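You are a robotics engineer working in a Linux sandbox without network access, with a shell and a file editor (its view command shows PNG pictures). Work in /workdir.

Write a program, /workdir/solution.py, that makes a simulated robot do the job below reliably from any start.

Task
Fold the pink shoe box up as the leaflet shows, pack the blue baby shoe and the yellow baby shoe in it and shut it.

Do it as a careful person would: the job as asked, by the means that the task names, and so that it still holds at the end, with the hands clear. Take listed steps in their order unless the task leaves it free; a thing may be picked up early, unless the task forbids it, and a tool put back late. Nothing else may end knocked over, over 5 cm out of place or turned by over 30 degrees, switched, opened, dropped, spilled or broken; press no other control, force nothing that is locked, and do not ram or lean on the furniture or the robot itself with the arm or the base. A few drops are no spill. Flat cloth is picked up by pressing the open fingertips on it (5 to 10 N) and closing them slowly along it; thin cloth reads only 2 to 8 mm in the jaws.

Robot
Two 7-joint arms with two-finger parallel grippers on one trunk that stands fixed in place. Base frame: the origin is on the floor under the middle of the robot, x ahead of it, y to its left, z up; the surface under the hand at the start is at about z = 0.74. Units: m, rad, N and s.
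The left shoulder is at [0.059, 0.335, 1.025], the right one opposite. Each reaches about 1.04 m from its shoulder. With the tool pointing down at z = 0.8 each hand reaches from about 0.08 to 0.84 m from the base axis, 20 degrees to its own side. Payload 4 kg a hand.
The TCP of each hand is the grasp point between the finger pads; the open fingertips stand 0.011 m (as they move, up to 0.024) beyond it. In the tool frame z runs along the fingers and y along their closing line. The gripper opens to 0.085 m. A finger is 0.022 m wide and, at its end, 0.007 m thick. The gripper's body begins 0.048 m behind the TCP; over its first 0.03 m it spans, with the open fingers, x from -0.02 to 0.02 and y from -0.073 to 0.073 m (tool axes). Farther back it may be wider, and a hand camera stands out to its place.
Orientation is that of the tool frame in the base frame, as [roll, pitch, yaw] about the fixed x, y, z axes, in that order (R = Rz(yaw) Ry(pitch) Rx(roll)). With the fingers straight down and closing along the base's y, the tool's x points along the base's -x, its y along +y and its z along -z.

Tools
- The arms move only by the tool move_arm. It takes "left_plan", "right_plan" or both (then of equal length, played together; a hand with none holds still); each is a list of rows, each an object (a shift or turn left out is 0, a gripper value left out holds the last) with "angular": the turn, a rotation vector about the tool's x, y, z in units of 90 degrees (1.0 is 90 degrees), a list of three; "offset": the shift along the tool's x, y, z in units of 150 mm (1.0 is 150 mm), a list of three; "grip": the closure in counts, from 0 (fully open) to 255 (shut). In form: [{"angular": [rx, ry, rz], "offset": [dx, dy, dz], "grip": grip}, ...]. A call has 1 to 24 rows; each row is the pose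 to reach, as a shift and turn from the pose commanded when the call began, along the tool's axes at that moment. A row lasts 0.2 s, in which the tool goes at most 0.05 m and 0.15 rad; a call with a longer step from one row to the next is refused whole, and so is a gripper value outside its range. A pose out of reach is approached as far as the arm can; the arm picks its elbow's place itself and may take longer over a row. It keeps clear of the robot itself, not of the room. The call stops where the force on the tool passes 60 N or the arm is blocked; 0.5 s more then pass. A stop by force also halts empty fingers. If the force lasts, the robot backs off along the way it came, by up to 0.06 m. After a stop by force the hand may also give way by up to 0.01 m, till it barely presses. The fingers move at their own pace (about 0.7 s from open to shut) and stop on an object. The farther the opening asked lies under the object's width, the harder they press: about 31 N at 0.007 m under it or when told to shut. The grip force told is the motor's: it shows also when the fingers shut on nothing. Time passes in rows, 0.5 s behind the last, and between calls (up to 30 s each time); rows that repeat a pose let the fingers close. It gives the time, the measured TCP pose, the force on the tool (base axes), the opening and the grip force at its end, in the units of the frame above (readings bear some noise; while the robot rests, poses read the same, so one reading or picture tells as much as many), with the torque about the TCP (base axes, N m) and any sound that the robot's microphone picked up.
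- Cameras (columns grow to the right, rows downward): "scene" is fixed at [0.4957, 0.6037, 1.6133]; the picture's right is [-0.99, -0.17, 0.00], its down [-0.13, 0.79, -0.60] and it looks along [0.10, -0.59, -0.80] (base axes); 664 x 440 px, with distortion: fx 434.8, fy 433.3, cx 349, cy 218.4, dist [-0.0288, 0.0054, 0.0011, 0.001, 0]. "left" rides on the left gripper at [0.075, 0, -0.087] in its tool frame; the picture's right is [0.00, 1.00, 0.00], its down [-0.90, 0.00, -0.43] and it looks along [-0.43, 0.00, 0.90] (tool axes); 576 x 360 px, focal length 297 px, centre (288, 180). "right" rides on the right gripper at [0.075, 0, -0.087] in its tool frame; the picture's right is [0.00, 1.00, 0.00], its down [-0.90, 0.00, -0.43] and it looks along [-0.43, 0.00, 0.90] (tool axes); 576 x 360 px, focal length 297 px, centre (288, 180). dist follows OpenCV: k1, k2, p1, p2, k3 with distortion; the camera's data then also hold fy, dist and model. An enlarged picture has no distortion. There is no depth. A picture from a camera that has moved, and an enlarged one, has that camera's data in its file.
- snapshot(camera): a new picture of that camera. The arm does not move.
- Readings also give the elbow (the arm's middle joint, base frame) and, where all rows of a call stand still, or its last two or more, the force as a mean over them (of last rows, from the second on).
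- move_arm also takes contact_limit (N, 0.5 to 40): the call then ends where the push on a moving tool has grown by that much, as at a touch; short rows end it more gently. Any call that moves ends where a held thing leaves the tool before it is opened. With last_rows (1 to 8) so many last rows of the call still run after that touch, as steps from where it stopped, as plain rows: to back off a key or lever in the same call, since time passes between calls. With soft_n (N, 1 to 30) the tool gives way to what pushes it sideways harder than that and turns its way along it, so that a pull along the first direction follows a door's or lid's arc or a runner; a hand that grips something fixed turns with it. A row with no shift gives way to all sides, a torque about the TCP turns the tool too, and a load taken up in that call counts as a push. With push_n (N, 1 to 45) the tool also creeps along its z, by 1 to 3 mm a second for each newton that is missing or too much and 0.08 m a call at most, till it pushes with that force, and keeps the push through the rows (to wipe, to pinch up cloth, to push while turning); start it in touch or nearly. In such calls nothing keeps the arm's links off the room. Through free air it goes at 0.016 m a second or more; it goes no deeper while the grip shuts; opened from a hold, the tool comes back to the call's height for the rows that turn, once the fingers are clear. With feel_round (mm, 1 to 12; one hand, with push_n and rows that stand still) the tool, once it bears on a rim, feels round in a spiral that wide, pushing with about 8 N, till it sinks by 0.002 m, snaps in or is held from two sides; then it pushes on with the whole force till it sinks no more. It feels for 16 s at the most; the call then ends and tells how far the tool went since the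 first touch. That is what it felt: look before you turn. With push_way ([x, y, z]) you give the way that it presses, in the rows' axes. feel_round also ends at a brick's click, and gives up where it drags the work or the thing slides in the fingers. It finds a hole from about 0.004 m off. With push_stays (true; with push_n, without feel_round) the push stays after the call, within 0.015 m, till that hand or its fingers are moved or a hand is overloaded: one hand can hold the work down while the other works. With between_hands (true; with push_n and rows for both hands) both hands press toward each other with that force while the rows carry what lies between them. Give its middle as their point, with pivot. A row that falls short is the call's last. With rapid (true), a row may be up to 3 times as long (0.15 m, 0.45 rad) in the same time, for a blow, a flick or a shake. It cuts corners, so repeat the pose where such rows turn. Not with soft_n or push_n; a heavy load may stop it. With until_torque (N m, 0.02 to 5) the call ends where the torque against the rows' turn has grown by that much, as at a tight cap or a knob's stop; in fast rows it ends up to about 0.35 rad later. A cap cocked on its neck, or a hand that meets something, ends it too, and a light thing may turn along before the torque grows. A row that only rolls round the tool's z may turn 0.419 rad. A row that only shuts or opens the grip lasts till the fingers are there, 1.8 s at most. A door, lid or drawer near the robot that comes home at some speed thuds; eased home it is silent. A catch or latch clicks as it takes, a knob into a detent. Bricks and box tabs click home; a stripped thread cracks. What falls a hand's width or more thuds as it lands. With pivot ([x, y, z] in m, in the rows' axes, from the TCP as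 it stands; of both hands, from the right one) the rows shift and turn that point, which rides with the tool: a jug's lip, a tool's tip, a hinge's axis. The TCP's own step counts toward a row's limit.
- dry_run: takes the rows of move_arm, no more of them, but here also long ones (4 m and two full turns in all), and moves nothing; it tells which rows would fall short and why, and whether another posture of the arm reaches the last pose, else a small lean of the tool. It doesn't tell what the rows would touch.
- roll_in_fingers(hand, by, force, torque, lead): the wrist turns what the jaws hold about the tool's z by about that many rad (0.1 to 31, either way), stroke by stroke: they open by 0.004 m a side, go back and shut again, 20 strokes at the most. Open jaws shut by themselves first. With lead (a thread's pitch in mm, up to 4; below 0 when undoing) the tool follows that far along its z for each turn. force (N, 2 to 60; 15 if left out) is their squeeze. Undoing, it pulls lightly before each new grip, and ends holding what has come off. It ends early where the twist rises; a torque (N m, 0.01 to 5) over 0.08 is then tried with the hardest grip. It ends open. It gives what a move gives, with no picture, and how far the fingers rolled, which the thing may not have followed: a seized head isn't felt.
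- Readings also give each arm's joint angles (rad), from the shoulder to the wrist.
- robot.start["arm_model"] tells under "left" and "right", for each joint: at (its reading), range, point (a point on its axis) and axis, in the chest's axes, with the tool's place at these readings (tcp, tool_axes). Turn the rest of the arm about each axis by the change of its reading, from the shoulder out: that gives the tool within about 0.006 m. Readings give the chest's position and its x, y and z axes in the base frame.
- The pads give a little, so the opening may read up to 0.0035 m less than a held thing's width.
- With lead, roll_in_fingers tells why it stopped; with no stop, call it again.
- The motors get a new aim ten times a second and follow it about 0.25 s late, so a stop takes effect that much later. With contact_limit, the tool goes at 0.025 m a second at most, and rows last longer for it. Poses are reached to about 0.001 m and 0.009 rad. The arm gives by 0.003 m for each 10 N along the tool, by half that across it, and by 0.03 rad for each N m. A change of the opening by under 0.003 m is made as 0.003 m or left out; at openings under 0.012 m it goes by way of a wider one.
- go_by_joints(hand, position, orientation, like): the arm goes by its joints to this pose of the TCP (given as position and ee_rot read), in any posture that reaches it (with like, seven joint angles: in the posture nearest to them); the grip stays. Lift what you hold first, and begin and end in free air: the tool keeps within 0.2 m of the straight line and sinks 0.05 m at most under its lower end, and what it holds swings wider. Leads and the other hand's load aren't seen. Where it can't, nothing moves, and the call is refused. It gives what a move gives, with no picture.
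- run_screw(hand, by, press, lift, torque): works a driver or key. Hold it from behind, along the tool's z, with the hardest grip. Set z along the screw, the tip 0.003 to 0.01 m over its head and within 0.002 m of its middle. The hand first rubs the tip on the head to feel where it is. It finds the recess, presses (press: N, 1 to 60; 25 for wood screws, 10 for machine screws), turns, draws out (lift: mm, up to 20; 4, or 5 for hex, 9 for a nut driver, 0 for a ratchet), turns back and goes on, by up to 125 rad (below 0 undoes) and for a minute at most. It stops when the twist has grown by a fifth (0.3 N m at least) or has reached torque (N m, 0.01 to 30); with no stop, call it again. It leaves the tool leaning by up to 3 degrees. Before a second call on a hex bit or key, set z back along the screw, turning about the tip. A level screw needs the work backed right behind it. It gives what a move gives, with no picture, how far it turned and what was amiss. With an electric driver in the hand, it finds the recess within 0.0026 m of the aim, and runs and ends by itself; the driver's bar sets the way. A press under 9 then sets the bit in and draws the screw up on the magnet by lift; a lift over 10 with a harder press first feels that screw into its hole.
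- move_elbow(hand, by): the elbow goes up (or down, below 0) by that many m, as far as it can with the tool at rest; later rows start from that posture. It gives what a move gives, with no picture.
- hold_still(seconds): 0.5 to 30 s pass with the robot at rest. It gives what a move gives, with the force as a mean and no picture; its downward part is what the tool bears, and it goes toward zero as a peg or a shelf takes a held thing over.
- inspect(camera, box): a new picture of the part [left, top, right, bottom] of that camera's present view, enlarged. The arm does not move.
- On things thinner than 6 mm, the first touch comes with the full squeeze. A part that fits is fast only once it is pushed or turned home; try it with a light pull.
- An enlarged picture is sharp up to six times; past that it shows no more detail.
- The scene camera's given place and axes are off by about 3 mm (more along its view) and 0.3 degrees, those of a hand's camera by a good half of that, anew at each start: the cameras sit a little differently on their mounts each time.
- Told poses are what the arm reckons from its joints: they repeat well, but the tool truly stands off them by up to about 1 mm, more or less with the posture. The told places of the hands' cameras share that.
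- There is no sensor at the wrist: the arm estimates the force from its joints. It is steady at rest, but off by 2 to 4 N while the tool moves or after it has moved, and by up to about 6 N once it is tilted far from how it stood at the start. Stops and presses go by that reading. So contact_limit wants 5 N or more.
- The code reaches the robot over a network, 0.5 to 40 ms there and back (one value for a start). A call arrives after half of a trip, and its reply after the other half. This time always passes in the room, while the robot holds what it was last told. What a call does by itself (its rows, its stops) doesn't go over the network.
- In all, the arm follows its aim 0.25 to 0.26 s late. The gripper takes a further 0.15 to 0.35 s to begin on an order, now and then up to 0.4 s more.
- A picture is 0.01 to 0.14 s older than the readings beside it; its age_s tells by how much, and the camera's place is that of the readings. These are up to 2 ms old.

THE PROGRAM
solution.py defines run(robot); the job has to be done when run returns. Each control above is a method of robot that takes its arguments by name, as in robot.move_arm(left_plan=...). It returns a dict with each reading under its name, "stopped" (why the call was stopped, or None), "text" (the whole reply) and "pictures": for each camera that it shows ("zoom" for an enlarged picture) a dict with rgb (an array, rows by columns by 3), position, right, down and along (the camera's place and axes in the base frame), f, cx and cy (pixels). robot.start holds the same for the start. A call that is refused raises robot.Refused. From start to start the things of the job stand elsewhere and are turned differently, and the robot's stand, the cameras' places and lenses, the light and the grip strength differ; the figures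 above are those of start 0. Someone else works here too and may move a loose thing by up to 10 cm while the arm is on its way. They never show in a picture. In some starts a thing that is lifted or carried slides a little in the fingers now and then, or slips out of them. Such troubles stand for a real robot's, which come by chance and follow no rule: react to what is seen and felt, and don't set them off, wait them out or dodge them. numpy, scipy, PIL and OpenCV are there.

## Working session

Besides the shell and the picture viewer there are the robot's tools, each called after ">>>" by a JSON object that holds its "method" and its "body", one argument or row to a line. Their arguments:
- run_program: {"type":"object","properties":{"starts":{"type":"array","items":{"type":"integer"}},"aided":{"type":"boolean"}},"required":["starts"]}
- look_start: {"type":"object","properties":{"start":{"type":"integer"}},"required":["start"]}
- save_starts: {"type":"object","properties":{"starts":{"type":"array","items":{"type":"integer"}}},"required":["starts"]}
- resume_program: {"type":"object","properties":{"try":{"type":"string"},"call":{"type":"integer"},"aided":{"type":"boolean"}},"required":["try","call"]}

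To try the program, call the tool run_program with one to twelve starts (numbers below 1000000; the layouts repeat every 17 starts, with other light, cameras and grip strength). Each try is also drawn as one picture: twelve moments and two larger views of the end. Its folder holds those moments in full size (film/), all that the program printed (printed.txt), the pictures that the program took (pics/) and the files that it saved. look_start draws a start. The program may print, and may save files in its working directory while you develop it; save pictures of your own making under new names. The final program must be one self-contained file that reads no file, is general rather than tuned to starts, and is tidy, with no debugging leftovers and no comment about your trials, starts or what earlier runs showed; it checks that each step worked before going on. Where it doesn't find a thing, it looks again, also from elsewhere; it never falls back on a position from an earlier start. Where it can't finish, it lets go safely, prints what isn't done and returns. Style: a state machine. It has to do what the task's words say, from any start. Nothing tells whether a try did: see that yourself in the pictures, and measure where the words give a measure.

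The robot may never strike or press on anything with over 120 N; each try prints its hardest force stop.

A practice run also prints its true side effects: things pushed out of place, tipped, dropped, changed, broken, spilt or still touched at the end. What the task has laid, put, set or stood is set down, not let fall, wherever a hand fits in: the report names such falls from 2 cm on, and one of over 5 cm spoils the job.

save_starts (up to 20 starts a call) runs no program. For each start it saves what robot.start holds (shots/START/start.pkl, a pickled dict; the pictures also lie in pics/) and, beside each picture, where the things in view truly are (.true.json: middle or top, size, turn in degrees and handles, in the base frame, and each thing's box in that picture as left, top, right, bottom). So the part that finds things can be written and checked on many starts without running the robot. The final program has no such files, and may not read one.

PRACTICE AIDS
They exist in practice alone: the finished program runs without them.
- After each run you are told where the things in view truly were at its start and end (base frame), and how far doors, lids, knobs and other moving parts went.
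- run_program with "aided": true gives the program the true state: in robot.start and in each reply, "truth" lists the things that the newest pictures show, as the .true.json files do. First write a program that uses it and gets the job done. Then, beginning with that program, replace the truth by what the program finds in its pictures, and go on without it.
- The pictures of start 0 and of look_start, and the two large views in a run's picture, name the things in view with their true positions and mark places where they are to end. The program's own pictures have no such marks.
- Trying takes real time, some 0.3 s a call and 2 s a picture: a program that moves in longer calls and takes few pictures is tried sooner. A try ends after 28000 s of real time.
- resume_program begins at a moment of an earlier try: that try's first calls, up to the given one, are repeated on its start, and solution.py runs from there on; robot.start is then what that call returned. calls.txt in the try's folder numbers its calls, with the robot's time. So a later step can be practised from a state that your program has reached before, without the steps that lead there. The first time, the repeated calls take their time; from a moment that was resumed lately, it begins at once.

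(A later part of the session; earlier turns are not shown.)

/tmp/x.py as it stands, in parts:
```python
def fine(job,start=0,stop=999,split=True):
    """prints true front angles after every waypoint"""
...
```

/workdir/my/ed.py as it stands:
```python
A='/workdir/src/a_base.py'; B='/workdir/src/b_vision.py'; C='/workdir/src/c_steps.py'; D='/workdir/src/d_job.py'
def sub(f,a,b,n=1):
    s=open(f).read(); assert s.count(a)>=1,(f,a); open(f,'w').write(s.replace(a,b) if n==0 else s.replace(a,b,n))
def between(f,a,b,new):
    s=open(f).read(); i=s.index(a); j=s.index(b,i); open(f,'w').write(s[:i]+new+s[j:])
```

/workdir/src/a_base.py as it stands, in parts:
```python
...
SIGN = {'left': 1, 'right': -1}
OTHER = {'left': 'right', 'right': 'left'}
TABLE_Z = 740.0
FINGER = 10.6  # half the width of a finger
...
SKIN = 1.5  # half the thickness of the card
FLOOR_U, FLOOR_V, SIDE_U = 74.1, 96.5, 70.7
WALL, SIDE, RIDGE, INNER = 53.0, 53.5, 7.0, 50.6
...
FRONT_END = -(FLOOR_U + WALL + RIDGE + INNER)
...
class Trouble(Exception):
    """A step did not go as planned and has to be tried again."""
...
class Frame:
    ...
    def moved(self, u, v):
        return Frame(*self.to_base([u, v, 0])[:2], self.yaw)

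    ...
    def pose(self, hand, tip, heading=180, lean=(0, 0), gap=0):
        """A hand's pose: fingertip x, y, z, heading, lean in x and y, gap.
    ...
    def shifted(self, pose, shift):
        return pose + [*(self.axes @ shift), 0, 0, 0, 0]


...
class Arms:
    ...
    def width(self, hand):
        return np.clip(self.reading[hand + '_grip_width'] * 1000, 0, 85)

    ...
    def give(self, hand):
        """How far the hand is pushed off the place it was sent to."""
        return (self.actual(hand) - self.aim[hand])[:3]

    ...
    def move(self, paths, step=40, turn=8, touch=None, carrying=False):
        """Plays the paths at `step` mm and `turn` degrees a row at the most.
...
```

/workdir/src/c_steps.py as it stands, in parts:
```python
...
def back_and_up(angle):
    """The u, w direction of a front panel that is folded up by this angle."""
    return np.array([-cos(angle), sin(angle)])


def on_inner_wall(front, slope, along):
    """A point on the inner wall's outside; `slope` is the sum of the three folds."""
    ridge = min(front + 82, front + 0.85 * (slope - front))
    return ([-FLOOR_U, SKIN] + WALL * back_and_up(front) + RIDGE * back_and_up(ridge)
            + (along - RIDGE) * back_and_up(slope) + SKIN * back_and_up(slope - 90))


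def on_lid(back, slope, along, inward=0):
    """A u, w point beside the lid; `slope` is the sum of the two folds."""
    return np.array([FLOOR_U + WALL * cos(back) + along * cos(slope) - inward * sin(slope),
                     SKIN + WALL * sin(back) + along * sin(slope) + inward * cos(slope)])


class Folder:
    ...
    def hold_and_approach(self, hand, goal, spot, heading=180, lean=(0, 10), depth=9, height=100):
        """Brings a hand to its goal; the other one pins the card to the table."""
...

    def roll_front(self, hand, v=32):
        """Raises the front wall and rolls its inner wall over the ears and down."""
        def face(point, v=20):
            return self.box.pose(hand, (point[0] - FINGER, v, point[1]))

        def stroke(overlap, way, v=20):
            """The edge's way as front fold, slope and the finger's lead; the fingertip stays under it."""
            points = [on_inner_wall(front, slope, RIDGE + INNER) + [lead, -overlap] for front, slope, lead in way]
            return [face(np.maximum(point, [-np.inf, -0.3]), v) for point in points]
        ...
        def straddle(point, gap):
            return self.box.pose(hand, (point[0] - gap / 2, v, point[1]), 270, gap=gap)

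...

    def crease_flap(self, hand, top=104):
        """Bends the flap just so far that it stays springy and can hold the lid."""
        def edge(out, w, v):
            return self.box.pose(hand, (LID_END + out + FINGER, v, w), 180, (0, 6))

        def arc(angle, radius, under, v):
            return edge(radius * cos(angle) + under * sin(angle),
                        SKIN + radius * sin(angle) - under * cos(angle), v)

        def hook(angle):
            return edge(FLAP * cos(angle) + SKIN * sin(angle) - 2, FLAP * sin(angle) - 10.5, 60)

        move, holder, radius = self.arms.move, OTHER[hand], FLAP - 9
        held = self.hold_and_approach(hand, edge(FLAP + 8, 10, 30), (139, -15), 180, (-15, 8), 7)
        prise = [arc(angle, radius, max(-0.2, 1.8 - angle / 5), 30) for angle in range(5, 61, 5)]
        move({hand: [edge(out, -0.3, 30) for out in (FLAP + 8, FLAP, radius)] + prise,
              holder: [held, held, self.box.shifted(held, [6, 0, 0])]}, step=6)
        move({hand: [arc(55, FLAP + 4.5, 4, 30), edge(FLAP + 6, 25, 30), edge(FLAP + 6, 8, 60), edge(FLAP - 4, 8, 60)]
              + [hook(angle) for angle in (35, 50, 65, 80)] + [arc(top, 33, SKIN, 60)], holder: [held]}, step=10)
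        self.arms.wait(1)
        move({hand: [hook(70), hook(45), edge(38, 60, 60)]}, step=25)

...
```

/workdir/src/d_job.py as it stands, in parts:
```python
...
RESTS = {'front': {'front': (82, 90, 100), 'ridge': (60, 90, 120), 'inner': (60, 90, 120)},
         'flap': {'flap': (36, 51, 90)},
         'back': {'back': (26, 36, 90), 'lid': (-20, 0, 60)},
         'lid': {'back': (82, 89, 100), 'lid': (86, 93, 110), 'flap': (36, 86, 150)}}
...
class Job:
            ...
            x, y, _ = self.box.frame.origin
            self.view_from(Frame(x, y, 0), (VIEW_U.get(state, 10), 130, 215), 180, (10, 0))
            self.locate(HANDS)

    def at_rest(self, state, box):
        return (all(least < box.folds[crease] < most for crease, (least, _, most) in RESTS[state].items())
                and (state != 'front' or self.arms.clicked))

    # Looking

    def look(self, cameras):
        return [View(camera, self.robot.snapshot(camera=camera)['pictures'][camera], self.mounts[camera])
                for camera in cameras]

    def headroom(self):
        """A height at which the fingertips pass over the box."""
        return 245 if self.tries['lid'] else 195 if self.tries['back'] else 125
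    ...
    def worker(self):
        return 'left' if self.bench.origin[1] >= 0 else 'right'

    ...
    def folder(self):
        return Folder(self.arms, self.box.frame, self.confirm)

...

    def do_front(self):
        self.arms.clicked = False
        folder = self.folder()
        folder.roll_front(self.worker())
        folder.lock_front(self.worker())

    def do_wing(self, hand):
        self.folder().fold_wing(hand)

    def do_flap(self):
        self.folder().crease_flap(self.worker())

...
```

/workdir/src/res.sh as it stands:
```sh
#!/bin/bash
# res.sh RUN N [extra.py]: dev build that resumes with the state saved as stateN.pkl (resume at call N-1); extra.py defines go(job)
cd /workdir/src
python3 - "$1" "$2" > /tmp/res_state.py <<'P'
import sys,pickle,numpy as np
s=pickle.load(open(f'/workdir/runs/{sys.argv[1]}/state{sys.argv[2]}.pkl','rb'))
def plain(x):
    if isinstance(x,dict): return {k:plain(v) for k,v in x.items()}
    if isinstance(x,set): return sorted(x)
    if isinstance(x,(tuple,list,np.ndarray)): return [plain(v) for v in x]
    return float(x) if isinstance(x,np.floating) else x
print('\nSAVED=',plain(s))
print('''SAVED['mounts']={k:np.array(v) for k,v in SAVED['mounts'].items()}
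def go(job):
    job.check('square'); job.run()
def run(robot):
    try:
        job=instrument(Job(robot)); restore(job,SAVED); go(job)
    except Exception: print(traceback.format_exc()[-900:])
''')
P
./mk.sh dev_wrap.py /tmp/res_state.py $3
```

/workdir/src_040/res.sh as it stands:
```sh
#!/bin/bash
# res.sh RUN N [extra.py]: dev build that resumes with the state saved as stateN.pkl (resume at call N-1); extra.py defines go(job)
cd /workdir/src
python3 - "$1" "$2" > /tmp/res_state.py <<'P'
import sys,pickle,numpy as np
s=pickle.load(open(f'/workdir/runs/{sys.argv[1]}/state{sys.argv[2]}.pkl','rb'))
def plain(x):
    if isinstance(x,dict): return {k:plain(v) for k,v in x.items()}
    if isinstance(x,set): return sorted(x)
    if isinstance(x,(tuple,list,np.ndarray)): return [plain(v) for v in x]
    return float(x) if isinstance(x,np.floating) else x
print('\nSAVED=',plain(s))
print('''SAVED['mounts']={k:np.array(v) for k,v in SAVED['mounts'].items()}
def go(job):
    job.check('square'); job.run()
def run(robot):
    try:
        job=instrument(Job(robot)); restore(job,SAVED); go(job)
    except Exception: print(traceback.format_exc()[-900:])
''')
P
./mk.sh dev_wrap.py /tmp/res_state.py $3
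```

>>> {"method": "resume_program", "body": {
  "try": "044_start51",
  "call": 93,
  "aided": true
}}

```text
start 51: the program ran to its end; ended at 229 s after 43 calls; force stops 0; side effects: shoe box is still touched; picture: runs/049_start51/film.png
truly, at the start (base frame, m): pink shoe box middle [0.545, -0.054, 0.741], turned -51.0 degrees; blue baby shoe middle [0.525, 0.328, 0.755], turned 90.0 degrees; pink shoe box inside top [0.546, -0.053, 0.743], turned -51.0 degrees; yellow baby shoe middle [0.461, -0.307, 0.755], turned 69.0 degrees; pink shoe box left back ear middle [0.547, 0.104, 0.741], turned to 0.0 degrees (shut 90.0, open 0.0); pink shoe box left lid wing middle [0.631, 0.158, 0.741], turned to 0.0 degrees (shut 90.0, open 0.0); pink shoe box left side middle [0.468, 0.042, 0.741], turned to 0.0 degrees (shut 90.0, open 0.0); pink shoe box inner wall middle [0.42, -0.154, 0.741], turned to 0.0 degrees (shut 90.0, open 0.0); pink shoe box wall top middle [0.443, -0.136, 0.741], turned to -0.0 degrees (shut 90.0, open 0.0); pink shoe box front wall middle [0.466, -0.117, 0.741], turned to -0.0 degrees (shut 90.0, open 0.0); pink shoe box back wall middle [0.624, 0.009, 0.741], turned to -0.0 degrees (shut 90.0, open 0.0); pink shoe box lid middle [0.698, 0.068, 0.741], turned to 0.0 degrees (shut 90.0, open 0.0); pink shoe box right front ear middle [0.544, -0.213, 0.741], turned to -0.0 degrees (shut 90.0, open 0.0); pink shoe box left front ear middle [0.39, -0.02, 0.741], turned to -0.0 degrees (shut 90.0, open 0.0); pink shoe box lid flap middle [0.77, 0.125, 0.741], turned to 0.0 degrees (shut 90.0, open 0.0); pink shoe box right side middle [0.622, -0.15, 0.741], turned to 0.0 degrees (shut 90.0, open 0.0)
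truly, at the end (base frame, m): pink shoe box middle [0.395, 0.003, 0.741], turned -91.0 degrees; pink shoe box inside top [0.396, 0.003, 0.743], turned -91.0 degrees; yellow baby shoe middle [0.461, -0.307, 0.755], turned 69.0 degrees; pink shoe box wall top middle [0.324, 0.004, 0.795], turned to 77.7 degrees (shut 90.0, open 0.0); pink shoe box inner wall middle [0.327, 0.004, 0.77], turned to 101.4 degrees (shut 90.0, open 0.0); pink shoe box front wall middle [0.32, 0.004, 0.768], turned to 89.6 degrees (shut 90.0, open 0.0); pink shoe box left front ear middle [0.324, 0.071, 0.768], turned to 89.6 degrees (shut 90.0, open 0.0); pink shoe box right back ear middle [0.467, -0.065, 0.768], turned to 84.2 degrees (shut 90.0, open 0.0); pink shoe box back wall middle [0.495, 0.002, 0.741], turned to 0.2 degrees (shut 90.0, open 0.0); pink shoe box right side middle [0.393, -0.094, 0.768], turned to 89.5 degrees (shut 90.0, open 0.0); pink shoe box right front ear middle [0.323, -0.064, 0.768], turned to 89.6 degrees (shut 90.0, open 0.0); pink shoe box left side middle [0.396, 0.1, 0.768], turned to 89.4 degrees (shut 90.0, open 0.0); pink shoe box left back ear middle [0.469, 0.07, 0.768], turned to 84.4 degrees (shut 90.0, open 0.0); pink shoe box lid middle [0.591, 0.001, 0.742], turned to -0.2 degrees (shut 90.0, open 0.0); pink shoe box right lid wing middle [0.593, -0.111, 0.742], turned to 0.1 degrees (shut 90.0, open 0.0); pink shoe box left lid wing middle [0.595, 0.113, 0.742], turned to 0.1 degrees (shut 90.0, open 0.0)
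truly, parts that move: pink shoe box left back ear turns from 90 (shut) to 0 (open) degrees: 0 at the start, 0 to 84.5 on the way, 84.4 at the end; pink shoe box left lid wing turns from 90 (shut) to 0 (open) degrees: 0 at the start, 0 to 0.1 on the way, 0.1 at the end; pink shoe box left side turns from 90 (shut) to 0 (open) degrees: 0 at the start, 0 to 89.9 on the way, 89.4 at the end; pink shoe box inner wall turns from 90 (shut) to 0 (open) degrees: 0 at the start, -0.3 to 109.2 on the way, 101.4 at the end; pink shoe box wall top turns from 90 (shut) to 0 (open) degrees: -0 at the start, -0.5 to 94.4 on the way, 77.7 at the end; pink shoe box front wall turns from 90 (shut) to 0 (open) degrees: -0 at the start, -0.1 to 89.9 on the way, 89.6 at the end; pink shoe box back wall turns from 90 (shut) to 0 (open) degrees: -0 at the start, -0 to 0.2 on the way, 0.2 at the end; pink shoe box lid turns from 90 (shut) to 0 (open) degrees: 0 at the start, -0.2 to 0 on the way, -0.2 at the end
```

```bash
cd /workdir; cat $(ls -d runs/* | tail -1)/fine.txt
```

```text
13 tip -62.6 27.9 gap 30 give 1.4 1.6 | box 3 FW 88 WT 81 IW 68 ears 90 90
14 tip -64.4 21.6 gap 29 give 0.7 1.6 | box 3 FW 89 WT 90 IW 66 ears 90 90
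14 tip -63.6 13.0 gap 28 give 2.0 2.0 | box 3 FW 89 WT 94 IW 66 ears 90 90
14 tip -63.6 13.0 gap 28 give 2.0 2.0 | box 3 FW 89 WT 94 IW 66 ears 90 90
15 tip -63.5 13.5 gap 20 give 5.5 2.5 | box 3 FW 89 WT 84 IW 82 ears 90 90
16 tip -63.8 13.5 gap 19 give 5.2 2.5 | box 2 FW 89 WT 82 IW 85 ears 90 90
17 tip -65.6 11.7 gap 20 give 3.4 0.7 | box 2 FW 89 WT 78 IW 90 ears 90 90
18 tip -68.9 12.2 gap 9 give 0.2 1.2 | box 2 FW 90 WT 71 IW 109 ears 90 90
19 tip -69.1 11.0 gap 18 give -0.1 0.0 | box 2 FW 90 WT 76 IW 103 ears 90 90
20 tip -69.5 21.4 gap 18 give -0.5 0.4 | box 2 FW 90 WT 77 IW 102 ears 90 90
21 tip -69.0 21.1 gap 10 give 0.0 0.1 | box 2 FW 90 WT 77 IW 103 ears 90 90
22 tip -70.2 21.6 gap 18 give -1.2 0.6 | box 2 FW 90 WT 78 IW 102 ears 90 90
23 tip -69.5 21.1 gap 30 give -0.5 0.1 | box 3 FW 90 WT 78 IW 101 ears 90 90
```

```bash
cd /workdir; python3 - <<'E'
import sys; sys.path.insert(0,'/workdir/my')
from ed import *
between(C,"        move({hand: [straddle((-50, 20), 30)","    def lock_front",'''        move({hand: [straddle((-48, 20), 32), straddle((-47, 11), 32)], holder: [self.box.shifted(held, [6, 0, 0])]}, step=5)
        move({hand: [straddle(point, 32) for point in ((-53, 11), (-58, 13), (-63, 15), (-67, 16), (-71, 16), (-74, 15), (-75, 11), (-75, 8))]}, step=2)
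        move({hand: [straddle((-60, 12), 32)], holder: [held]}, step=5)

''')
E
cat > src/x1.py <<'E'
def go(job):
    fine(job,13,40,split=(15,))
    f=job.folder(); hand=job.worker(); move=job.arms.move
    try:
        f.roll_front(hand)
    except Trouble as t: print(t)
E
cd src; cat xlib.py x1.py > /tmp/x.py; ./res.sh 044_start51 94 /tmp/x.py
```

```text
(no output)
```

>>> {"method": "resume_program", "body": {
  "try": "044_start51",
  "call": 93,
  "aided": true
}}

```text
start 51: the program ran to its end; ended at 222 s after 39 calls; force stops 0; side effects: shoe box is still touched; shoe box inner is still touched; picture: runs/050_start51/film.png
truly, at the start (base frame, m): pink shoe box middle [0.545, -0.054, 0.741], turned -51.0 degrees; blue baby shoe middle [0.525, 0.328, 0.755], turned 90.0 degrees; pink shoe box inside top [0.546, -0.053, 0.743], turned -51.0 degrees; yellow baby shoe middle [0.461, -0.307, 0.755], turned 69.0 degrees; pink shoe box left back ear middle [0.547, 0.104, 0.741], turned to 0.0 degrees (shut 90.0, open 0.0); pink shoe box left lid wing middle [0.631, 0.158, 0.741], turned to 0.0 degrees (shut 90.0, open 0.0); pink shoe box left side middle [0.468, 0.042, 0.741], turned to 0.0 degrees (shut 90.0, open 0.0); pink shoe box inner wall middle [0.42, -0.154, 0.741], turned to 0.0 degrees (shut 90.0, open 0.0); pink shoe box wall top middle [0.443, -0.136, 0.741], turned to -0.0 degrees (shut 90.0, open 0.0); pink shoe box front wall middle [0.466, -0.117, 0.741], turned to -0.0 degrees (shut 90.0, open 0.0); pink shoe box back wall middle [0.624, 0.009, 0.741], turned to -0.0 degrees (shut 90.0, open 0.0); pink shoe box lid middle [0.698, 0.068, 0.741], turned to 0.0 degrees (shut 90.0, open 0.0); pink shoe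 box right front ear middle [0.544, -0.213, 0.741], turned to -0.0 degrees (shut 90.0, open 0.0); pink shoe box left front ear middle [0.39, -0.02, 0.741], turned to -0.0 degrees (shut 90.0, open 0.0); pink shoe box lid flap middle [0.77, 0.125, 0.741], turned to 0.0 degrees (shut 90.0, open 0.0); pink shoe box right side middle [0.622, -0.15, 0.741], turned to 0.0 degrees (shut 90.0, open 0.0)
truly, at the end (base frame, m): pink shoe box middle [0.393, 0.004, 0.741], turned -90.0 degrees; pink shoe box inside top [0.394, 0.004, 0.743], turned -90.0 degrees; yellow baby shoe middle [0.461, -0.307, 0.755], turned 69.0 degrees; pink shoe box front wall middle [0.318, 0.003, 0.768], turned to 89.0 degrees (shut 90.0, open 0.0); pink shoe box inner wall middle [0.329, 0.003, 0.771], turned to 93.7 degrees (shut 90.0, open 0.0); pink shoe box wall top middle [0.321, 0.003, 0.795], turned to 76.2 degrees (shut 90.0, open 0.0); pink shoe box left front ear middle [0.321, 0.071, 0.768], turned to 89.5 degrees (shut 90.0, open 0.0); pink shoe box right back ear middle [0.467, -0.063, 0.768], turned to 84.2 degrees (shut 90.0, open 0.0); pink shoe box back wall middle [0.493, 0.005, 0.741], turned to 0.2 degrees (shut 90.0, open 0.0); pink shoe box right side middle [0.393, -0.093, 0.768], turned to 89.5 degrees (shut 90.0, open 0.0); pink shoe box right front ear middle [0.322, -0.064, 0.768], turned to 89.5 degrees (shut 90.0, open 0.0); pink shoe box left side middle [0.392, 0.101, 0.768], turned to 89.5 degrees (shut 90.0, open 0.0); pink shoe box left back ear middle [0.466, 0.072, 0.768], turned to 84.4 degrees (shut 90.0, open 0.0); pink shoe box lid middle [0.589, 0.006, 0.742], turned to -0.2 degrees (shut 90.0, open 0.0); pink shoe box right lid wing middle [0.593, -0.106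, 0.742], turned to 0.1 degrees (shut 90.0, open 0.0); pink shoe box left lid wing middle [0.591, 0.118, 0.742], turned to 0.1 degrees (shut 90.0, open 0.0)
truly, parts that move: pink shoe box left back ear turns from 90 (shut) to 0 (open) degrees: 0 at the start, 0 to 84.5 on the way, 84.4 at the end; pink shoe box left lid wing turns from 90 (shut) to 0 (open) degrees: 0 at the start, 0 to 0.1 on the way, 0.1 at the end; pink shoe box left side turns from 90 (shut) to 0 (open) degrees: 0 at the start, 0 to 89.9 on the way, 89.5 at the end; pink shoe box inner wall turns from 90 (shut) to 0 (open) degrees: 0 at the start, -0.4 to 93.7 on the way, 93.7 at the end; pink shoe box wall top turns from 90 (shut) to 0 (open) degrees: -0 at the start, -0.5 to 93.9 on the way, 76.2 at the end; pink shoe box front wall turns from 90 (shut) to 0 (open) degrees: -0 at the start, -0.1 to 89 on the way, 89 at the end; pink shoe box back wall turns from 90 (shut) to 0 (open) degrees: -0 at the start, -0 to 0.2 on the way, 0.2 at the end; pink shoe box lid turns from 90 (shut) to 0 (open) degrees: 0 at the start, -0.2 to 0 on the way, -0.2 at the end
```

```bash
cd /workdir; cat $(ls -d runs/* | tail -1)/fine.txt
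```

```text
13 tip -63.0 27.7 gap 29 give 1.1 1.4 | box 3 FW 88 WT 79 IW 71 ears 90 90
14 tip -63.6 12.4 gap 33 give -0.6 1.4 | box 3 FW 89 WT 94 IW 64 ears 90 90
15 tip -66.2 11.2 gap 34 give 2.8 0.2 | box 3 FW 89 WT 94 IW 67 ears 90 90
15 tip -67.8 13.7 gap 35 give 6.2 0.7 | box 3 FW 89 WT 93 IW 68 ears 90 90
15 tip -70.0 15.7 gap 36 give 9.0 0.7 | box 3 FW 89 WT 92 IW 69 ears 90 90
15 tip -74.3 16.7 gap 36 give 8.7 0.7 | box 1 FW 89 WT 84 IW 81 ears 90 90
15 tip -76.6 16.8 gap 37 give 10.4 0.8 | box 1 FW 89 WT 81 IW 87 ears 90 90
15 tip -78.3 16.8 gap 37 give 11.7 1.8 | box 1 FW 89 WT 78 IW 92 ears 90 90
15 tip -79.0 16.8 gap 38 give 11.9 5.8 | box 1 FW 89 WT 77 IW 93 ears 90 90
15 tip -79.0 16.6 gap 38 give 11.9 8.6 | box 1 FW 89 WT 76 IW 93 ears 90 90
16 tip -75.7 13.4 gap 33 give 0.3 1.4 | box 1 FW 89 WT 76 IW 94 ears 90 90
```

```bash
cd /workdir; python3 - <<'E'
import sys; sys.path.insert(0,'/workdir/my')
from ed import *
between(C,"        move({hand: [straddle((-48, 20), 32)","    def lock_front",'''        move({hand: [straddle((-48, 20), 32), straddle((-47, 10), 32)]}, step=5)

''')
E
cat > src/x1.py <<'E'
def go(job):
    fine(job,13,40,split=(17,))
    f=job.folder(); hand=job.worker(); move=job.arms.move
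    def pinch(gap,lean=0,w=11,u=-69): return f.box.pose(hand,(u,32,w),270,(0,lean),gap)
    try:
        f.roll_front(hand)
        move({hand:[pinch(32,0,11,-64)]*2})
        move({hand:[pinch(0,0,11,-66)]*4})
        move({hand:[pinch(0,l,w,u) for l,w,u in ((0,14,-67),(7,14,-68),(14,14,-69),(20,14,-69))]},turn=4)
        for gap,w in ((18,14),(18,21),(0,21),(18,21),(30,21)):
            move({hand:[pinch(gap,20,w)]*4})
    except Trouble as t: print(t)
E
cd src; cat xlib.py x1.py > /tmp/x.py; ./res.sh 044_start51 94 /tmp/x.py
```

```text
(no output)
```

>>> {"method": "resume_program", "body": {
  "try": "044_start51",
  "call": 93,
  "aided": true
}}

```text
start 51: the program ran to its end; ended at 227 s after 43 calls; force stops 0; side effects: shoe box is still touched; picture: runs/051_start51/film.png
truly, at the start (base frame, m): pink shoe box middle [0.545, -0.054, 0.741], turned -51.0 degrees; blue baby shoe middle [0.525, 0.328, 0.755], turned 90.0 degrees; pink shoe box inside top [0.546, -0.053, 0.743], turned -51.0 degrees; yellow baby shoe middle [0.461, -0.307, 0.755], turned 69.0 degrees; pink shoe box left back ear middle [0.547, 0.104, 0.741], turned to 0.0 degrees (shut 90.0, open 0.0); pink shoe box left lid wing middle [0.631, 0.158, 0.741], turned to 0.0 degrees (shut 90.0, open 0.0); pink shoe box left side middle [0.468, 0.042, 0.741], turned to 0.0 degrees (shut 90.0, open 0.0); pink shoe box inner wall middle [0.42, -0.154, 0.741], turned to 0.0 degrees (shut 90.0, open 0.0); pink shoe box wall top middle [0.443, -0.136, 0.741], turned to -0.0 degrees (shut 90.0, open 0.0); pink shoe box front wall middle [0.466, -0.117, 0.741], turned to -0.0 degrees (shut 90.0, open 0.0); pink shoe box back wall middle [0.624, 0.009, 0.741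], turned to -0.0 degrees (shut 90.0, open 0.0); pink shoe box lid middle [0.698, 0.068, 0.741], turned to 0.0 degrees (shut 90.0, open 0.0); pink shoe box right front ear middle [0.544, -0.213, 0.741], turned to -0.0 degrees (shut 90.0, open 0.0); pink shoe box left front ear middle [0.39, -0.02, 0.741], turned to -0.0 degrees (shut 90.0, open 0.0); pink shoe box lid flap middle [0.77, 0.125, 0.741], turned to 0.0 degrees (shut 90.0, open 0.0); pink shoe box right side middle [0.622, -0.15, 0.741], turned to 0.0 degrees (shut 90.0, open 0.0)
truly, at the end (base frame, m): pink shoe box middle [0.395, 0.003, 0.741], turned -91.0 degrees; pink shoe box inside top [0.397, 0.003, 0.743], turned -91.0 degrees; yellow baby shoe middle [0.461, -0.307, 0.755], turned 69.0 degrees; pink shoe box left front ear middle [0.325, 0.072, 0.768], turned to 89.6 degrees (shut 90.0, open 0.0); pink shoe box wall top middle [0.324, 0.004, 0.795], turned to 74.3 degrees (shut 90.0, open 0.0); pink shoe box inner wall middle [0.328, 0.004, 0.77], turned to 104.6 degrees (shut 90.0, open 0.0); pink shoe box front wall middle [0.321, 0.004, 0.768], turned to 89.7 degrees (shut 90.0, open 0.0); pink shoe box right back ear middle [0.467, -0.066, 0.768], turned to 84.2 degrees (shut 90.0, open 0.0); pink shoe box back wall middle [0.496, 0.001, 0.741], turned to 0.2 degrees (shut 90.0, open 0.0); pink shoe box right side middle [0.393, -0.094, 0.768], turned to 89.3 degrees (shut 90.0, open 0.0); pink shoe box left side middle [0.396, 0.1, 0.768], turned to 89.1 degrees (shut 90.0, open 0.0); pink shoe box left back ear middle [0.469, 0.07, 0.768], turned to 84.4 degrees (shut 90.0, open 0.0); pink shoe box right front ear middle [0.323, -0.063, 0.768], turned to 89.6 degrees (shut 90.0, open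 0.0); pink shoe box lid middle [0.591, 0.0, 0.742], turned to -0.2 degrees (shut 90.0, open 0.0); pink shoe box right lid wing middle [0.593, -0.112, 0.742], turned to 0.1 degrees (shut 90.0, open 0.0); pink shoe box left lid wing middle [0.596, 0.112, 0.742], turned to 0.1 degrees (shut 90.0, open 0.0)
truly, parts that move: pink shoe box left back ear turns from 90 (shut) to 0 (open) degrees: 0 at the start, 0 to 84.5 on the way, 84.4 at the end; pink shoe box left lid wing turns from 90 (shut) to 0 (open) degrees: 0 at the start, 0 to 0.1 on the way, 0.1 at the end; pink shoe box left side turns from 90 (shut) to 0 (open) degrees: 0 at the start, 0 to 90 on the way, 89.1 at the end; pink shoe box inner wall turns from 90 (shut) to 0 (open) degrees: 0 at the start, -0.4 to 109.9 on the way, 104.6 at the end; pink shoe box wall top turns from 90 (shut) to 0 (open) degrees: -0 at the start, -0.5 to 90.8 on the way, 74.3 at the end; pink shoe box front wall turns from 90 (shut) to 0 (open) degrees: -0 at the start, -0 to 90 on the way, 89.7 at the end; pink shoe box back wall turns from 90 (shut) to 0 (open) degrees: -0 at the start, -0 to 0.2 on the way, 0.2 at the end; pink shoe box lid turns from 90 (shut) to 0 (open) degrees: 0 at the start, -0.2 to 0 on the way, -0.2 at the end
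```

```bash
cd /workdir; cat $(ls -d runs/* | tail -1)/fine.txt
```

```text
13 tip -62.7 27.9 gap 29 give 1.3 1.6 | box 3 FW 87 WT 74 IW 76 ears 90 90
14 tip -63.7 11.3 gap 32 give -0.7 1.3 | box 3 FW 89 WT 91 IW 68 ears 90 90
15 tip -64.2 11.3 gap 32 give -0.2 0.3 | box 3 FW 89 WT 91 IW 69 ears 90 90
16 tip -65.0 12.5 gap 16 give 1.0 1.5 | box 3 FW 89 WT 75 IW 96 ears 90 90
17 tip -68.2 12.9 gap 9 give -1.2 -1.1 | box 3 FW 90 WT 70 IW 110 ears 90 90
17 tip -68.4 13.3 gap 9 give -0.4 -0.7 | box 3 FW 90 WT 70 IW 110 ears 90 90
17 tip -68.4 13.7 gap 9 give 0.6 -0.3 | box 3 FW 90 WT 71 IW 110 ears 90 90
17 tip -68.3 14.0 gap 9 give 0.7 0.0 | box 3 FW 90 WT 71 IW 109 ears 90 90
18 tip -69.6 14.0 gap 18 give -0.6 0.0 | box 3 FW 90 WT 73 IW 106 ears 90 90
19 tip -69.4 21.3 gap 18 give -0.4 0.3 | box 3 FW 90 WT 73 IW 106 ears 90 90
20 tip -68.3 21.6 gap 9 give 0.7 0.6 | box 3 FW 90 WT 74 IW 106 ears 90 90
21 tip -69.9 21.6 gap 18 give -0.9 0.6 | box 3 FW 90 WT 74 IW 105 ears 90 90
22 tip -69.5 21.5 gap 30 give -0.5 0.5 | box 3 FW 90 WT 74 IW 105 ears 90 90
```

```bash
cd /workdir
python3 - <<'E'
import sys; sys.path.insert(0,'/workdir/my')
from ed import *
between(C,"    def roll_front(self","    def crease_flap",'''    def hold_for_front(self, hand, goal):
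        return self.hold_and_approach(hand, goal, (26, 27), 360, (28, 0), 11, 120)

    def astride(self, hand, point, gap, lean=0):
        """The jaws stand across the front wall, the inner fingertip at this u, w point."""
        return self.box.pose(hand, (point[0] - gap / 2, 32, point[1]), 270, (0, lean), gap)

    def raise_front(self, hand):
        """Prises the front edge up in three strokes, each with the finger further under it."""
        def face(point, v=20):
            return self.box.pose(hand, (point[0] - FINGER, v, max(point[1], -0.3)))

        def stroke(under, way, v=20):
            return [face(on_inner_wall(front, slope, RIDGE + INNER) + [lead, -under], v) for front, slope, lead in way]

        def back_off(w):
            return [face((FRONT_END - 8, height)) for height in (self.arms.aim[hand][2] - TABLE_Z, w)]

        move, holder = self.arms.move, OTHER[hand]
        held = self.hold_for_front(hand, face((FRONT_END - 10, 10)))
        braced = self.box.shifted(held, [-6, 0, 0])
        move({hand: [face((FRONT_END + ahead, w)) for ahead, w in ((-10, 1.5), (-2, 1.5), (1, 0), (8, -0.3))],
              holder: [held, held, held, braced]}, step=5)
        felt = 7.2 + self.arms.give(hand)[0]
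        if abs(felt) < 5:
            self.box = self.box.moved(felt, 0)
        move({hand: stroke(1.5, ((0, 8, 8), (0, 16, 8.5), (1, 25, 8.5), (4, 35, 7.5), (7, 44, 6.5)))}, step=4)
        move({hand: back_off(1.5), holder: [held]}, step=12)
        move({hand: stroke(3.5, ((0, 5, -1), (0, 5, 6), (0, 16, 7), (2, 28, 6.5), (5, 42, 5.5), (8, 60, 4),
                                 (10, 84, 2.5))), holder: [held] + [braced] * 4 + [held]}, step=5)
        move({hand: back_off(6)}, step=15)
        move({hand: stroke(18, ((0, 26, 0), (3, 42, 2), (8, 62, 3), (13, 86, 3)), 32)}, step=6)
        move({hand: [face(on_inner_wall(front, front + 78, 40) + 1.5 * back_and_up(front + 168), 32)
                     for front in range(24, 85, 12)] + [face(ROLLED_OVER, 32)]}, step=6)

    def tuck_front(self, hand):
        """Turns the inner wall down over the ears while the outer finger keeps the front wall up."""
        def tuck(front, slope, outer_finger):
            point = ([-FLOOR_U, SKIN] + WALL * back_and_up(front) + RIDGE * back_and_up(front + 70)
                     + 37 * back_and_up(slope) + back_and_up(slope + 90))
            return self.astride(hand, point, point[0] - outer_finger)

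        move = self.arms.move
        move({hand: [self.astride(hand, ROLLED_OVER, 0)]})
        move({hand: [self.astride(hand, ROLLED_OVER, gap) for gap in np.linspace(8, ROLLED_OVER[0] + 104, 8)]}, step=5)
        move({hand: [tuck(80, 188, -104), tuck(80, 198, -102), tuck(80, 208, -96)]}, step=5)
        move({hand: [tuck(82, 215, -84), tuck(85, 225, -80), tuck(87, 235, -78)]}, step=5)
        if self.arms.give(hand)[2] > 11:
            raise Trouble('the inner wall is caught on an ear')
        move({hand: [self.astride(hand, (-48, w), 32) for w in (20, 10)]}, step=5)

    def reach_for_front(self, hand):
        self.hold_for_front(hand, self.astride(hand, (-46, 11), 44))

    def lock_front(self, hand):
        """Pinches the doubled wall, which brings the tabs to their slots, and presses them in."""
        def pinch(gap, lean=20, w=14, u=-69):
            return [self.astride(hand, (u + gap / 2, w), gap, lean)] * 4

        def press(w, v=62):
            return self.box.pose(presser, (-69, v, w), 450, (0, 28))

        move, presser = self.arms.move, OTHER[hand]
        for _ in range(4):
            move({hand: pinch(32, 0, 11, -64)})
            move({hand: pinch(0, 0, 11, -66) * 2 + pinch(0, 0) + pinch(0)}, turn=4)
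            if self.arms.width(hand) < 12:
                break
        if not 5 < self.arms.width(hand) < 12:
            raise Trouble('the inner wall is not against the front wall')
        move({hand: pinch(16)[:2],
              presser: [self.box.pose(presser, tip, 360, (28, 0)) for tip in ((35, 27, 30), (60, 40, 90))]})
        move({presser: [self.box.pose(presser, (20, 110, 100), 450, (10, 28)), press(100, 110), press(72)]},
             step=60, turn=18)
        for attempt in range(4):
            if attempt % 2:
                move({hand: pinch(0)})
            move({presser: [press(64), press(54), press(54)]}, step=5)
            if attempt:
                move({hand: pinch(0) + pinch(16)})
            move({presser: [press(44)] * 8}, step=3)
            move({presser: [press(70)]}, step=10)
            if self.arms.clicked:
                break
        move({hand: pinch(30)[:3] + [self.box.shifted(pinch(30)[0], [0, 20 * SIGN[hand], 90])],
              presser: [press(80, 70)] * 3 + [press(120, 110)]}, step=20)

''')
sub(C,'''def on_lid(''','''ROLLED_OVER = on_inner_wall(84, 180, 42) - [0, 2]


def on_lid(''')
between(D,"    def do_front(self)","    def do_wing",'''    def do_front(self):
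        folder, hand = self.folder(), self.worker()
        if self.in_shape('front', self.box):
            folder.reach_for_front(hand)
        else:
            self.arms.clicked = False
            folder.raise_front(hand)
            folder.tuck_front(hand)
        folder.lock_front(hand)

''')
between(D,"    def at_rest(self","    # Looking",'''    def in_shape(self, state, box):
        return all(least < box.folds.get(crease, 0) < most for crease, (least, _, most) in RESTS[state].items())

    def at_rest(self, state, box):
        return self.in_shape(state, box) and (state != 'front' or self.arms.clicked)

''')
E
cat > src/x1.py <<'E'
def go(job):
    fine(job,2,60,split=())
    try: job.do_front()
    except Trouble as t: print(t)
E
cd src; cat xlib.py x1.py > /tmp/x.py; ./res.sh 044_start51 94 /tmp/x.py; cat b_vision.py
```

```text
# ------------------------------------------------------------ the box's shape

def flip(outline, u=1, v=1):
    return [(u * a, v * b) for a, b in outline]


def symmetric(half):
    return half + flip(half, v=-1)[::-1]


class Panel:
    """A piece of the blank. It folds up about the crease through its first corner."""

    def __init__(self, parent, outward, outline):
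        self.parent = parent
        self.axis = np.cross([*outward, 0], [0, 0, 1])
        self.hinge = np.array([*outline[0], SKIN])
        self.outline = np.float32(outline)
        if cv2.contourArea(self.outline, True) < 0:
            self.outline = self.outline[::-1].copy()
        self.next = np.roll(self.outline, -1, 0)


def make_panels():
    ridge_end = -LID_START - RIDGE
    tab = [(FRONT_END, 71), (-188, 69), (-188, 38), (FRONT_END, 36)]
    ear = [(SIDE_U, 99.3), (130.7, 99.3), (130.7, 137.5), (111, 147.8), (SIDE_U, 147.8)]
    side = [(SIDE_U, FLOOR_V), (SIDE_U, FLOOR_V + SIDE), (-SIDE_U, FLOOR_V + SIDE), (-SIDE_U, FLOOR_V)]
    wing = [(134, LID_V), (136, 101), (142, 110), (152, 119), (167, 128), (183, 137), (242, 137), (259, LID_V)]
    panels = {
        'floor': Panel(None, (1, 0), symmetric([(FLOOR_U, FLOOR_V), (-FLOOR_U, FLOOR_V)])),
        'front': Panel('floor', (-1, 0), symmetric([(-FLOOR_U, 97.8), (-LID_START, 97.8)])),
        'ridge': Panel('front', (-1, 0), symmetric([(-LID_START, 94), (ridge_end, 94)])),
        'inner': Panel('ridge', (-1, 0), symmetric([(ridge_end, 94), (FRONT_END, 91)] + tab)),
        'back': Panel('floor', (1, 0), symmetric([(FLOOR_U, 97.2), (LID_START, 97.2)])),
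        'lid': Panel('back', (1, 0), symmetric([(LID_START, 93.2), (LID_END, 93.2)])),
        'flap': Panel('lid', (1, 0), symmetric([(LID_END, 88), (LID_END + FLAP, 76.2)]))}
    for hand, v in SIGN.items():
        panels[hand + ' side'] = Panel('floor', (0, v), flip(side, v=v))
        panels[hand + ' front ear'] = Panel(hand + ' side', (-1, 0), flip(ear, -1, v))
        panels[hand + ' back ear'] = Panel(hand + ' side', (1, 0), flip(ear, 1, v))
        panels[hand + ' wing'] = Panel('lid', (0, v), flip(wing, v=v))
    return panels


def make_faces():
    """Each panel's two faces and its edges, and whether they are pink: cut edges are not."""
    def level(points, w):
        return [(*point, w) for point in points]

    faces = []
    for name, panel in PANELS.items():
        faces += [(name, level(panel.outline, 2 * SKIN), 1), (name, level(panel.outline[::-1], 0), 1)]
        for a, b in zip(panel.outline, panel.next):
            creased = any(cv2.pointPolygonTest(other.outline, ((a + b) / 2).tolist(), True) > -0.1
                          for other in PANELS.values() if other is not panel)
            faces.append((name, level([a, b], 0) + level([b, a], 2 * SKIN), int(creased)))
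    for v in SIGN.values():
        slot = [(-68.7, 53.5 * v - 18.5), (-65, 53.5 * v - 18.5), (-65, 53.5 * v + 18.5), (-68.7, 53.5 * v + 18.5)]
        faces.append(('floor', level(slot, 2 * SKIN + 0.01), 0))
    return faces


PANELS = make_panels()
FACES = make_faces()
CORNERS = np.vstack([corners for _, corners, _ in FACES])
FACE_ENDS = np.cumsum([len(corners) for _, corners, _ in FACES])
CORNER_PANEL = np.array([list(PANELS).index(name) for name, corners, _ in FACES for _ in corners])
FACE_CORNERS = np.split(np.arange(len(CORNERS)), FACE_ENDS[:-1])
MARKS = [(a, b, share) for face, (_, corners, _) in zip(FACE_CORNERS, FACES) if np.ptp(CORNERS[face, 2]) == 0
         for a, b in zip(face, np.roll(face, -1))
         for length in [np.linalg.norm(CORNERS[a] - CORNERS[b])]
         for share in np.arange(2.5, length - 2, 4) / length]
MARK_FROM, MARK_TO, MARK_SHARE = map(np.array, zip(*MARKS))


class Box:
    """Where the box stands and how far each crease is folded."""

    def __init__(self, frame, folds=()):
        self.frame = frame
        self.folds = dict(folds)

    def folded(self, folds):
        return Box(self.frame, {**self.folds, **folds})

    def corners(self):
        return self.place(CORNERS, CORNER_PANEL)

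    def place(self, points, panels):
        """Where points of the flat blank are now; `panels` numbers the panel of each."""
        placed = {None: (self.frame.axes, self.frame.origin)}
        for name, panel in PANELS.items():
            axes, origin = placed[panel.parent]
            if name in self.folds:
                turn = rotation(panel.axis * self.folds[name])
                axes, origin = axes @ turn, origin + axes @ (panel.hinge - turn @ panel.hinge)
            placed[name] = axes, origin
        axes, origins = (np.array(part)[panels] for part in zip(*(placed[name] for name in PANELS)))
        return np.einsum('nij,nj->ni', axes, points) + origins


# --------------------------------------------------------------------- seeing

TABLE_HUE = -0.23, -0.13  # log of red and of blue over green, in white light


def sample(image, pixels, outside=0):
    x, y = np.float32(pixels).reshape(-1, pixels.shape[-2], 2).transpose(2, 0, 1)
    return cv2.remap(image, x, y, cv2.INTER_LINEAR, borderValue=outside).reshape(pixels.shape[:-1])


def opened(mask, size):
    return cv2.morphologyEx(np.uint8(mask), cv2.MORPH_OPEN, np.ones((size, size))) > 0


class View:
    """A picture with its camera. `mount` is the camera's shift and turn off its told place."""

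    def __init__(self, camera, picture, mount):
        self.camera, self.mount = camera, mount
        self.place = np.array(picture['position']) * 1000
        self.axes = np.array([picture['right'], picture['down'], picture['along']])
        self.focus = np.array([picture['f'], picture.get('fy', picture['f'])])
        self.centre = np.array([picture['cx'], picture['cy']]) - 0.5
        rgb = np.float32(picture['rgb'])
        if 'dist' in picture:
            lens = np.array([[self.focus[0], 0, self.centre[0]], [0, self.focus[1], self.centre[1]], [0, 0, 1]])
            rgb = cv2.undistort(rgb, lens, np.array(picture['dist']))
        self.rgb = cv2.GaussianBlur(rgb, (0, 0), 0.7)
        red, green, blue = self.rgb.transpose(2, 0, 1)
        self.purple = red + blue - 2 * green
        warm, cool = np.log((red + 8) / (green + 8)), np.log((blue + 8) / (green + 8))
        greenish = (warm < -0.05) & (warm + cool < -0.15) & (green > 40)
        if greenish.sum() > 3000:
            warm += TABLE_HUE[0] - np.median(warm[greenish])
            cool += TABLE_HUE[1] - np.median(cool[greenish])
        self.pink = np.float32(np.clip((warm + cool) / 0.36, 0, 1) * np.clip(warm / 0.2, 0, 1))
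        self.table = (warm + cool < -0.14) & (warm < -0.08)
        self.dyed = {'blue': (cool - warm > 0.27) & (cool > 0.07), 'yellow': (cool < -0.45) & (warm > 0)}
        hidden = opened((self.pink < 0.5) & ~self.table, 7)
        self.evidence = np.float32(np.where(hidden, 0, 2 * self.pink - 1))

    def project(self, points, mount=None):
        mount = self.mount if mount is None else mount
        local = (points - self.place) @ self.axes.T @ rotation(mount[3:]).T + mount[:3]
        return local[..., :2] / np.maximum(local[..., 2:], 10) * self.focus + self.centre

    def on_level(self, pixels, height):
        """Where the pixels' rays meet the level `height` over the table."""
        axes = rotation(self.mount[3:]) @ self.axes
        place = self.place - self.mount[:3] @ axes
        rays = np.column_stack([(pixels - self.centre) / self.focus, np.ones(len(pixels))]) @ axes
        return place + rays * (TABLE_Z + height - place[2]) / np.minimum(rays[:, 2:], -1e-3)

    def draw(self, corners):
        """How pink each pixel would be with the box's corners at these places."""
        rows, columns = self.pink.shape
        image = np.zeros((2 * rows, 2 * columns), np.uint8)
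        pixels = np.float32(2 * self.project(corners) + 0.5)
        for index in np.argsort([corners[face, 2].mean() for face in FACE_CORNERS]):
            outline = pixels[FACE_CORNERS[index]]
            if cv2.contourArea(outline, True) < 0:
                cv2.fillPoly(image, [np.int32(outline * 8)], 255 * FACES[index][2], shift=3)
        return np.float32(cv2.resize(image, (columns, rows), interpolation=cv2.INTER_AREA)) / 255

    def marks(self, corners, mount=None):
        """Points along the panels' outlines, as pixels."""
        return self.project(corners[MARK_FROM] + MARK_SHARE[:, None] * (corners[MARK_TO] - corners[MARK_FROM]), mount)

    def match_edges(self, corners, reach):
        """Finds the pink's border beside each mark at which the drawn box has one.

        Returns those marks, their outward directions, and the border's distances.
        """
        pixels, drawn, ends = self.marks(corners), self.draw(corners), self.project(corners)
        outward = (ends[MARK_TO] - ends[MARK_FROM])[:, ::-1] * [-1, 1]
        outward /= np.linalg.norm(outward, axis=1, keepdims=True) + 1e-9
        outward[sample(drawn, pixels + outward) > sample(drawn, pixels - outward)] *= -1
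        inside, outside = (sample(drawn, pixels + np.multiply.outer(steps, outward), np.nan)
                           for steps in ([-2.5, -1.2], [1.2, 2]))
        chosen = np.flatnonzero((inside.min(0) > 0.7) & (outside.max(0) < 0.3))
        if not chosen.size:
            return chosen, np.zeros((0, 2)), np.zeros(0)
        steps = np.arange(-reach - 2, reach + 2.1, 0.5)
        across = pixels[chosen] + np.multiply.outer(steps, outward[chosen])
        pink, purple = sample(self.pink, across, np.nan), sample(self.purple, across)
        fall = purple[2:-4] - purple[4:-2] + 0.5 * (purple[1:-5] - purple[5:-1])
        before, peak, after = fall[:-2], fall[1:-1], fall[2:]
        border = (peak > before) & (peak >= after) & (peak > 12) & (pink[:-8] > 0.6) & (pink[8:] < 0.5)
        places = np.where(border, steps[4:-4, None] + 0.25 * (after - before) / (2 * peak - before - after + 1e-6), 99)
        nearest = places[np.abs(places).argmin(0), np.arange(chosen.size)]
        found = nearest < 99
        return chosen[found], outward[chosen[found]], nearest[found]

    def misfit(self, box):
        """The share of the box's picture that is plainly not where it should be."""
        drawn = self.draw(box.corners()) > 0.5
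        _, patches = cv2.connectedComponents(np.uint8(self.pink > 0.5))
        card = np.isin(patches, patches[drawn]) & (patches > 0)
        wrong = opened(drawn & self.table | ~drawn & card, 6)
        return wrong.sum() / max(drawn.sum(), 10000)


def fit_box(views, box, calibrate=False):
    """Fits the box's place and folds to the edges in the views; if asked, the cameras' mounts too."""
    names, cameras = list(box.folds), sorted({view.camera for view in views}) if calibrate else []
    mounts = {view.camera: view.mount for view in views}
    values = np.concatenate([[*box.frame.origin[:2], box.frame.yaw, *box.folds.values()],
                             *(mounts[camera] for camera in cameras)])
    spread = np.array([5] * 3 + [1] * len(names) + [0.5, 0.5, 0.5, 0.05, 0.05, 0.05] * len(cameras))
    first = np.concatenate([values[:3 + len(names)], np.zeros(6 * len(cameras))])

    def unpack(values):
        return (Box(Frame(*values[:3]), zip(names, values[3:])),
                {**mounts, **dict(zip(cameras, values[3 + len(names):].reshape(-1, 6)))})

    def offsets(values, matches):
        trial, trial_mounts = unpack(values)
        corners = trial.corners()
        return np.concatenate([(view.marks(corners, trial_mounts[view.camera])[chosen] * outward).sum(1)
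                               for view, (chosen, outward, _) in zip(views, matches)])

    for reach in (14, 10, 7, 5, 3, 3, 3):
        matches = [view.match_edges(box.corners(), reach) for view in views]
        misses = np.concatenate([distances for _, _, distances in matches])
        here = offsets(values, matches)
        slopes = np.array([offsets(values + 0.01 * unit, matches) - here for unit in np.eye(len(values))]) / 0.01
        weighted = slopes / (1 + (3 * misses / reach) ** 2)
        values = values + np.linalg.solve(weighted @ slopes.T + np.diag(spread ** -2.0),
                                          weighted @ misses + (first - values) / spread ** 2)
        box, fitted = unpack(values)
        for view in views:
            view.mount = fitted[view.camera]
    return box


def agreement(views, box):
    corners = box.corners()
    return sum((view.draw(corners) * view.evidence).sum() for view in views)


def find_fold(views, box, crease):
    """The box with that angle for one crease which looks most like the views."""
    now = box.folds[crease]
    trials = [box.folded({crease: angle}) for angle in np.arange(wrap(now, -30, 4), 150, 4)]
    return max(trials, key=lambda trial: agreement(views, trial) - abs(trial.folds[crease] - now))


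def search_box(views, box):
    """Looks all over the table for the place where the box covers the most pink."""
    spots = np.array([(u, v, SKIN, number) for u in range(-180, 310, 20) for v in range(-140, 141, 20)
                      for number, panel in enumerate(PANELS.values())
                      if cv2.pointPolygonTest(panel.outline, (u, v), False) > 0])
    points = Box(Frame(0, 0, 0), box.folds).place(spots[:, :3], np.int32(spots[:, 3]))
    maps = [cv2.GaussianBlur(np.where(view.table, -1, view.pink), (0, 0), 3) for view in views]
    best, size = np.array([480.0, 0, 0]), np.array([240, 300, 90])
    for count in (33, 7, 7):
        steps = np.linspace(-1, 1, count)
        places = np.array([(*(best[:2] + size[:2] * [x, y]), 0) for x in steps for y in steps])
        scores = np.array([sum(sample(image, view.project(points @ rotation([0, 0, yaw]).T + places[:, None])).sum(1)
                               for view, image in zip(views, maps)) for yaw in best[2] + size[2] * steps])
        turn, place = np.unravel_index(scores.argmax(), scores.shape)
        best = np.array([*places[place, :2], best[2] + size[2] * steps[turn]])
        size = 3 * size / (count - 1)
    return Box(Frame(*best), box.folds)


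def refold(views, box, creases):
    for crease in 2 * list(creases):
        box = find_fold(views, box, crease)
    return box


def measure_box(views, guess, creases):
    return fit_box(views, refold(views, fit_box(views, guess), creases))


def is_seen(views, box):
    return max(view.misfit(box) for view in views) < 0.03 and agreement(views, box) > 20000


class Shoe(Frame):
    """A shoe's place; its length lies along u. `doubt` is how far its size was off."""

    def __init__(self, x, y, yaw, doubt=0):
        super().__init__(x, y, yaw)
        self.doubt = doubt

    def spine(self):
        return self.to_base([[u, 0, 0] for u in (-30, 0, 30)])


def find_shoe(view, colour, height=17):
    """The patch most like a shoe, partly in this colour and partly white, or None."""
    dyed = opened(view.dyed[colour], 3)
    _, patches, stats, _ = cv2.connectedComponentsWithStats(np.uint8(dyed))
    found = []
    for index in 1 + np.flatnonzero(stats[1:, cv2.CC_STAT_AREA] > 80):
        patch = patches == index
        bright = view.rgb.min(2) > 0.6 * np.median(view.rgb[patch].max(1))
        white = bright & ~view.table & (view.pink < 0.5) & ~dyed
        joined = cv2.morphologyEx(np.uint8(dyed | white), cv2.MORPH_CLOSE, np.ones((3, 3)))
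        _, parts = cv2.connectedComponents(np.uint8(opened(joined, 5)))
        whole = (parts == np.bincount(parts[patch]).argmax()) & (parts > 0)
        if not whole.any() or whole[[0, -1]].any() or whole[:, [0, -1]].any():
            continue
        points = view.on_level(np.argwhere(whole)[:, ::-1], height)[:, :2]
        axes = np.linalg.eigh(np.cov(points.T))[1]
        low, high = (points @ axes).min(0), (points @ axes).max(0)
        width, length = high - low
        if 28 < width < 85 and 75 < length < 145 and 0.06 < white[whole].mean() < 0.9:
            yaw = np.degrees(np.arctan2(axes[1, 1], axes[0, 1]))
            found.append(Shoe(*(axes @ (low + high) / 2), yaw, np.hypot(width - 48, length - 105)))
    return min(found, key=lambda shoe: shoe.doubt, default=None)
```

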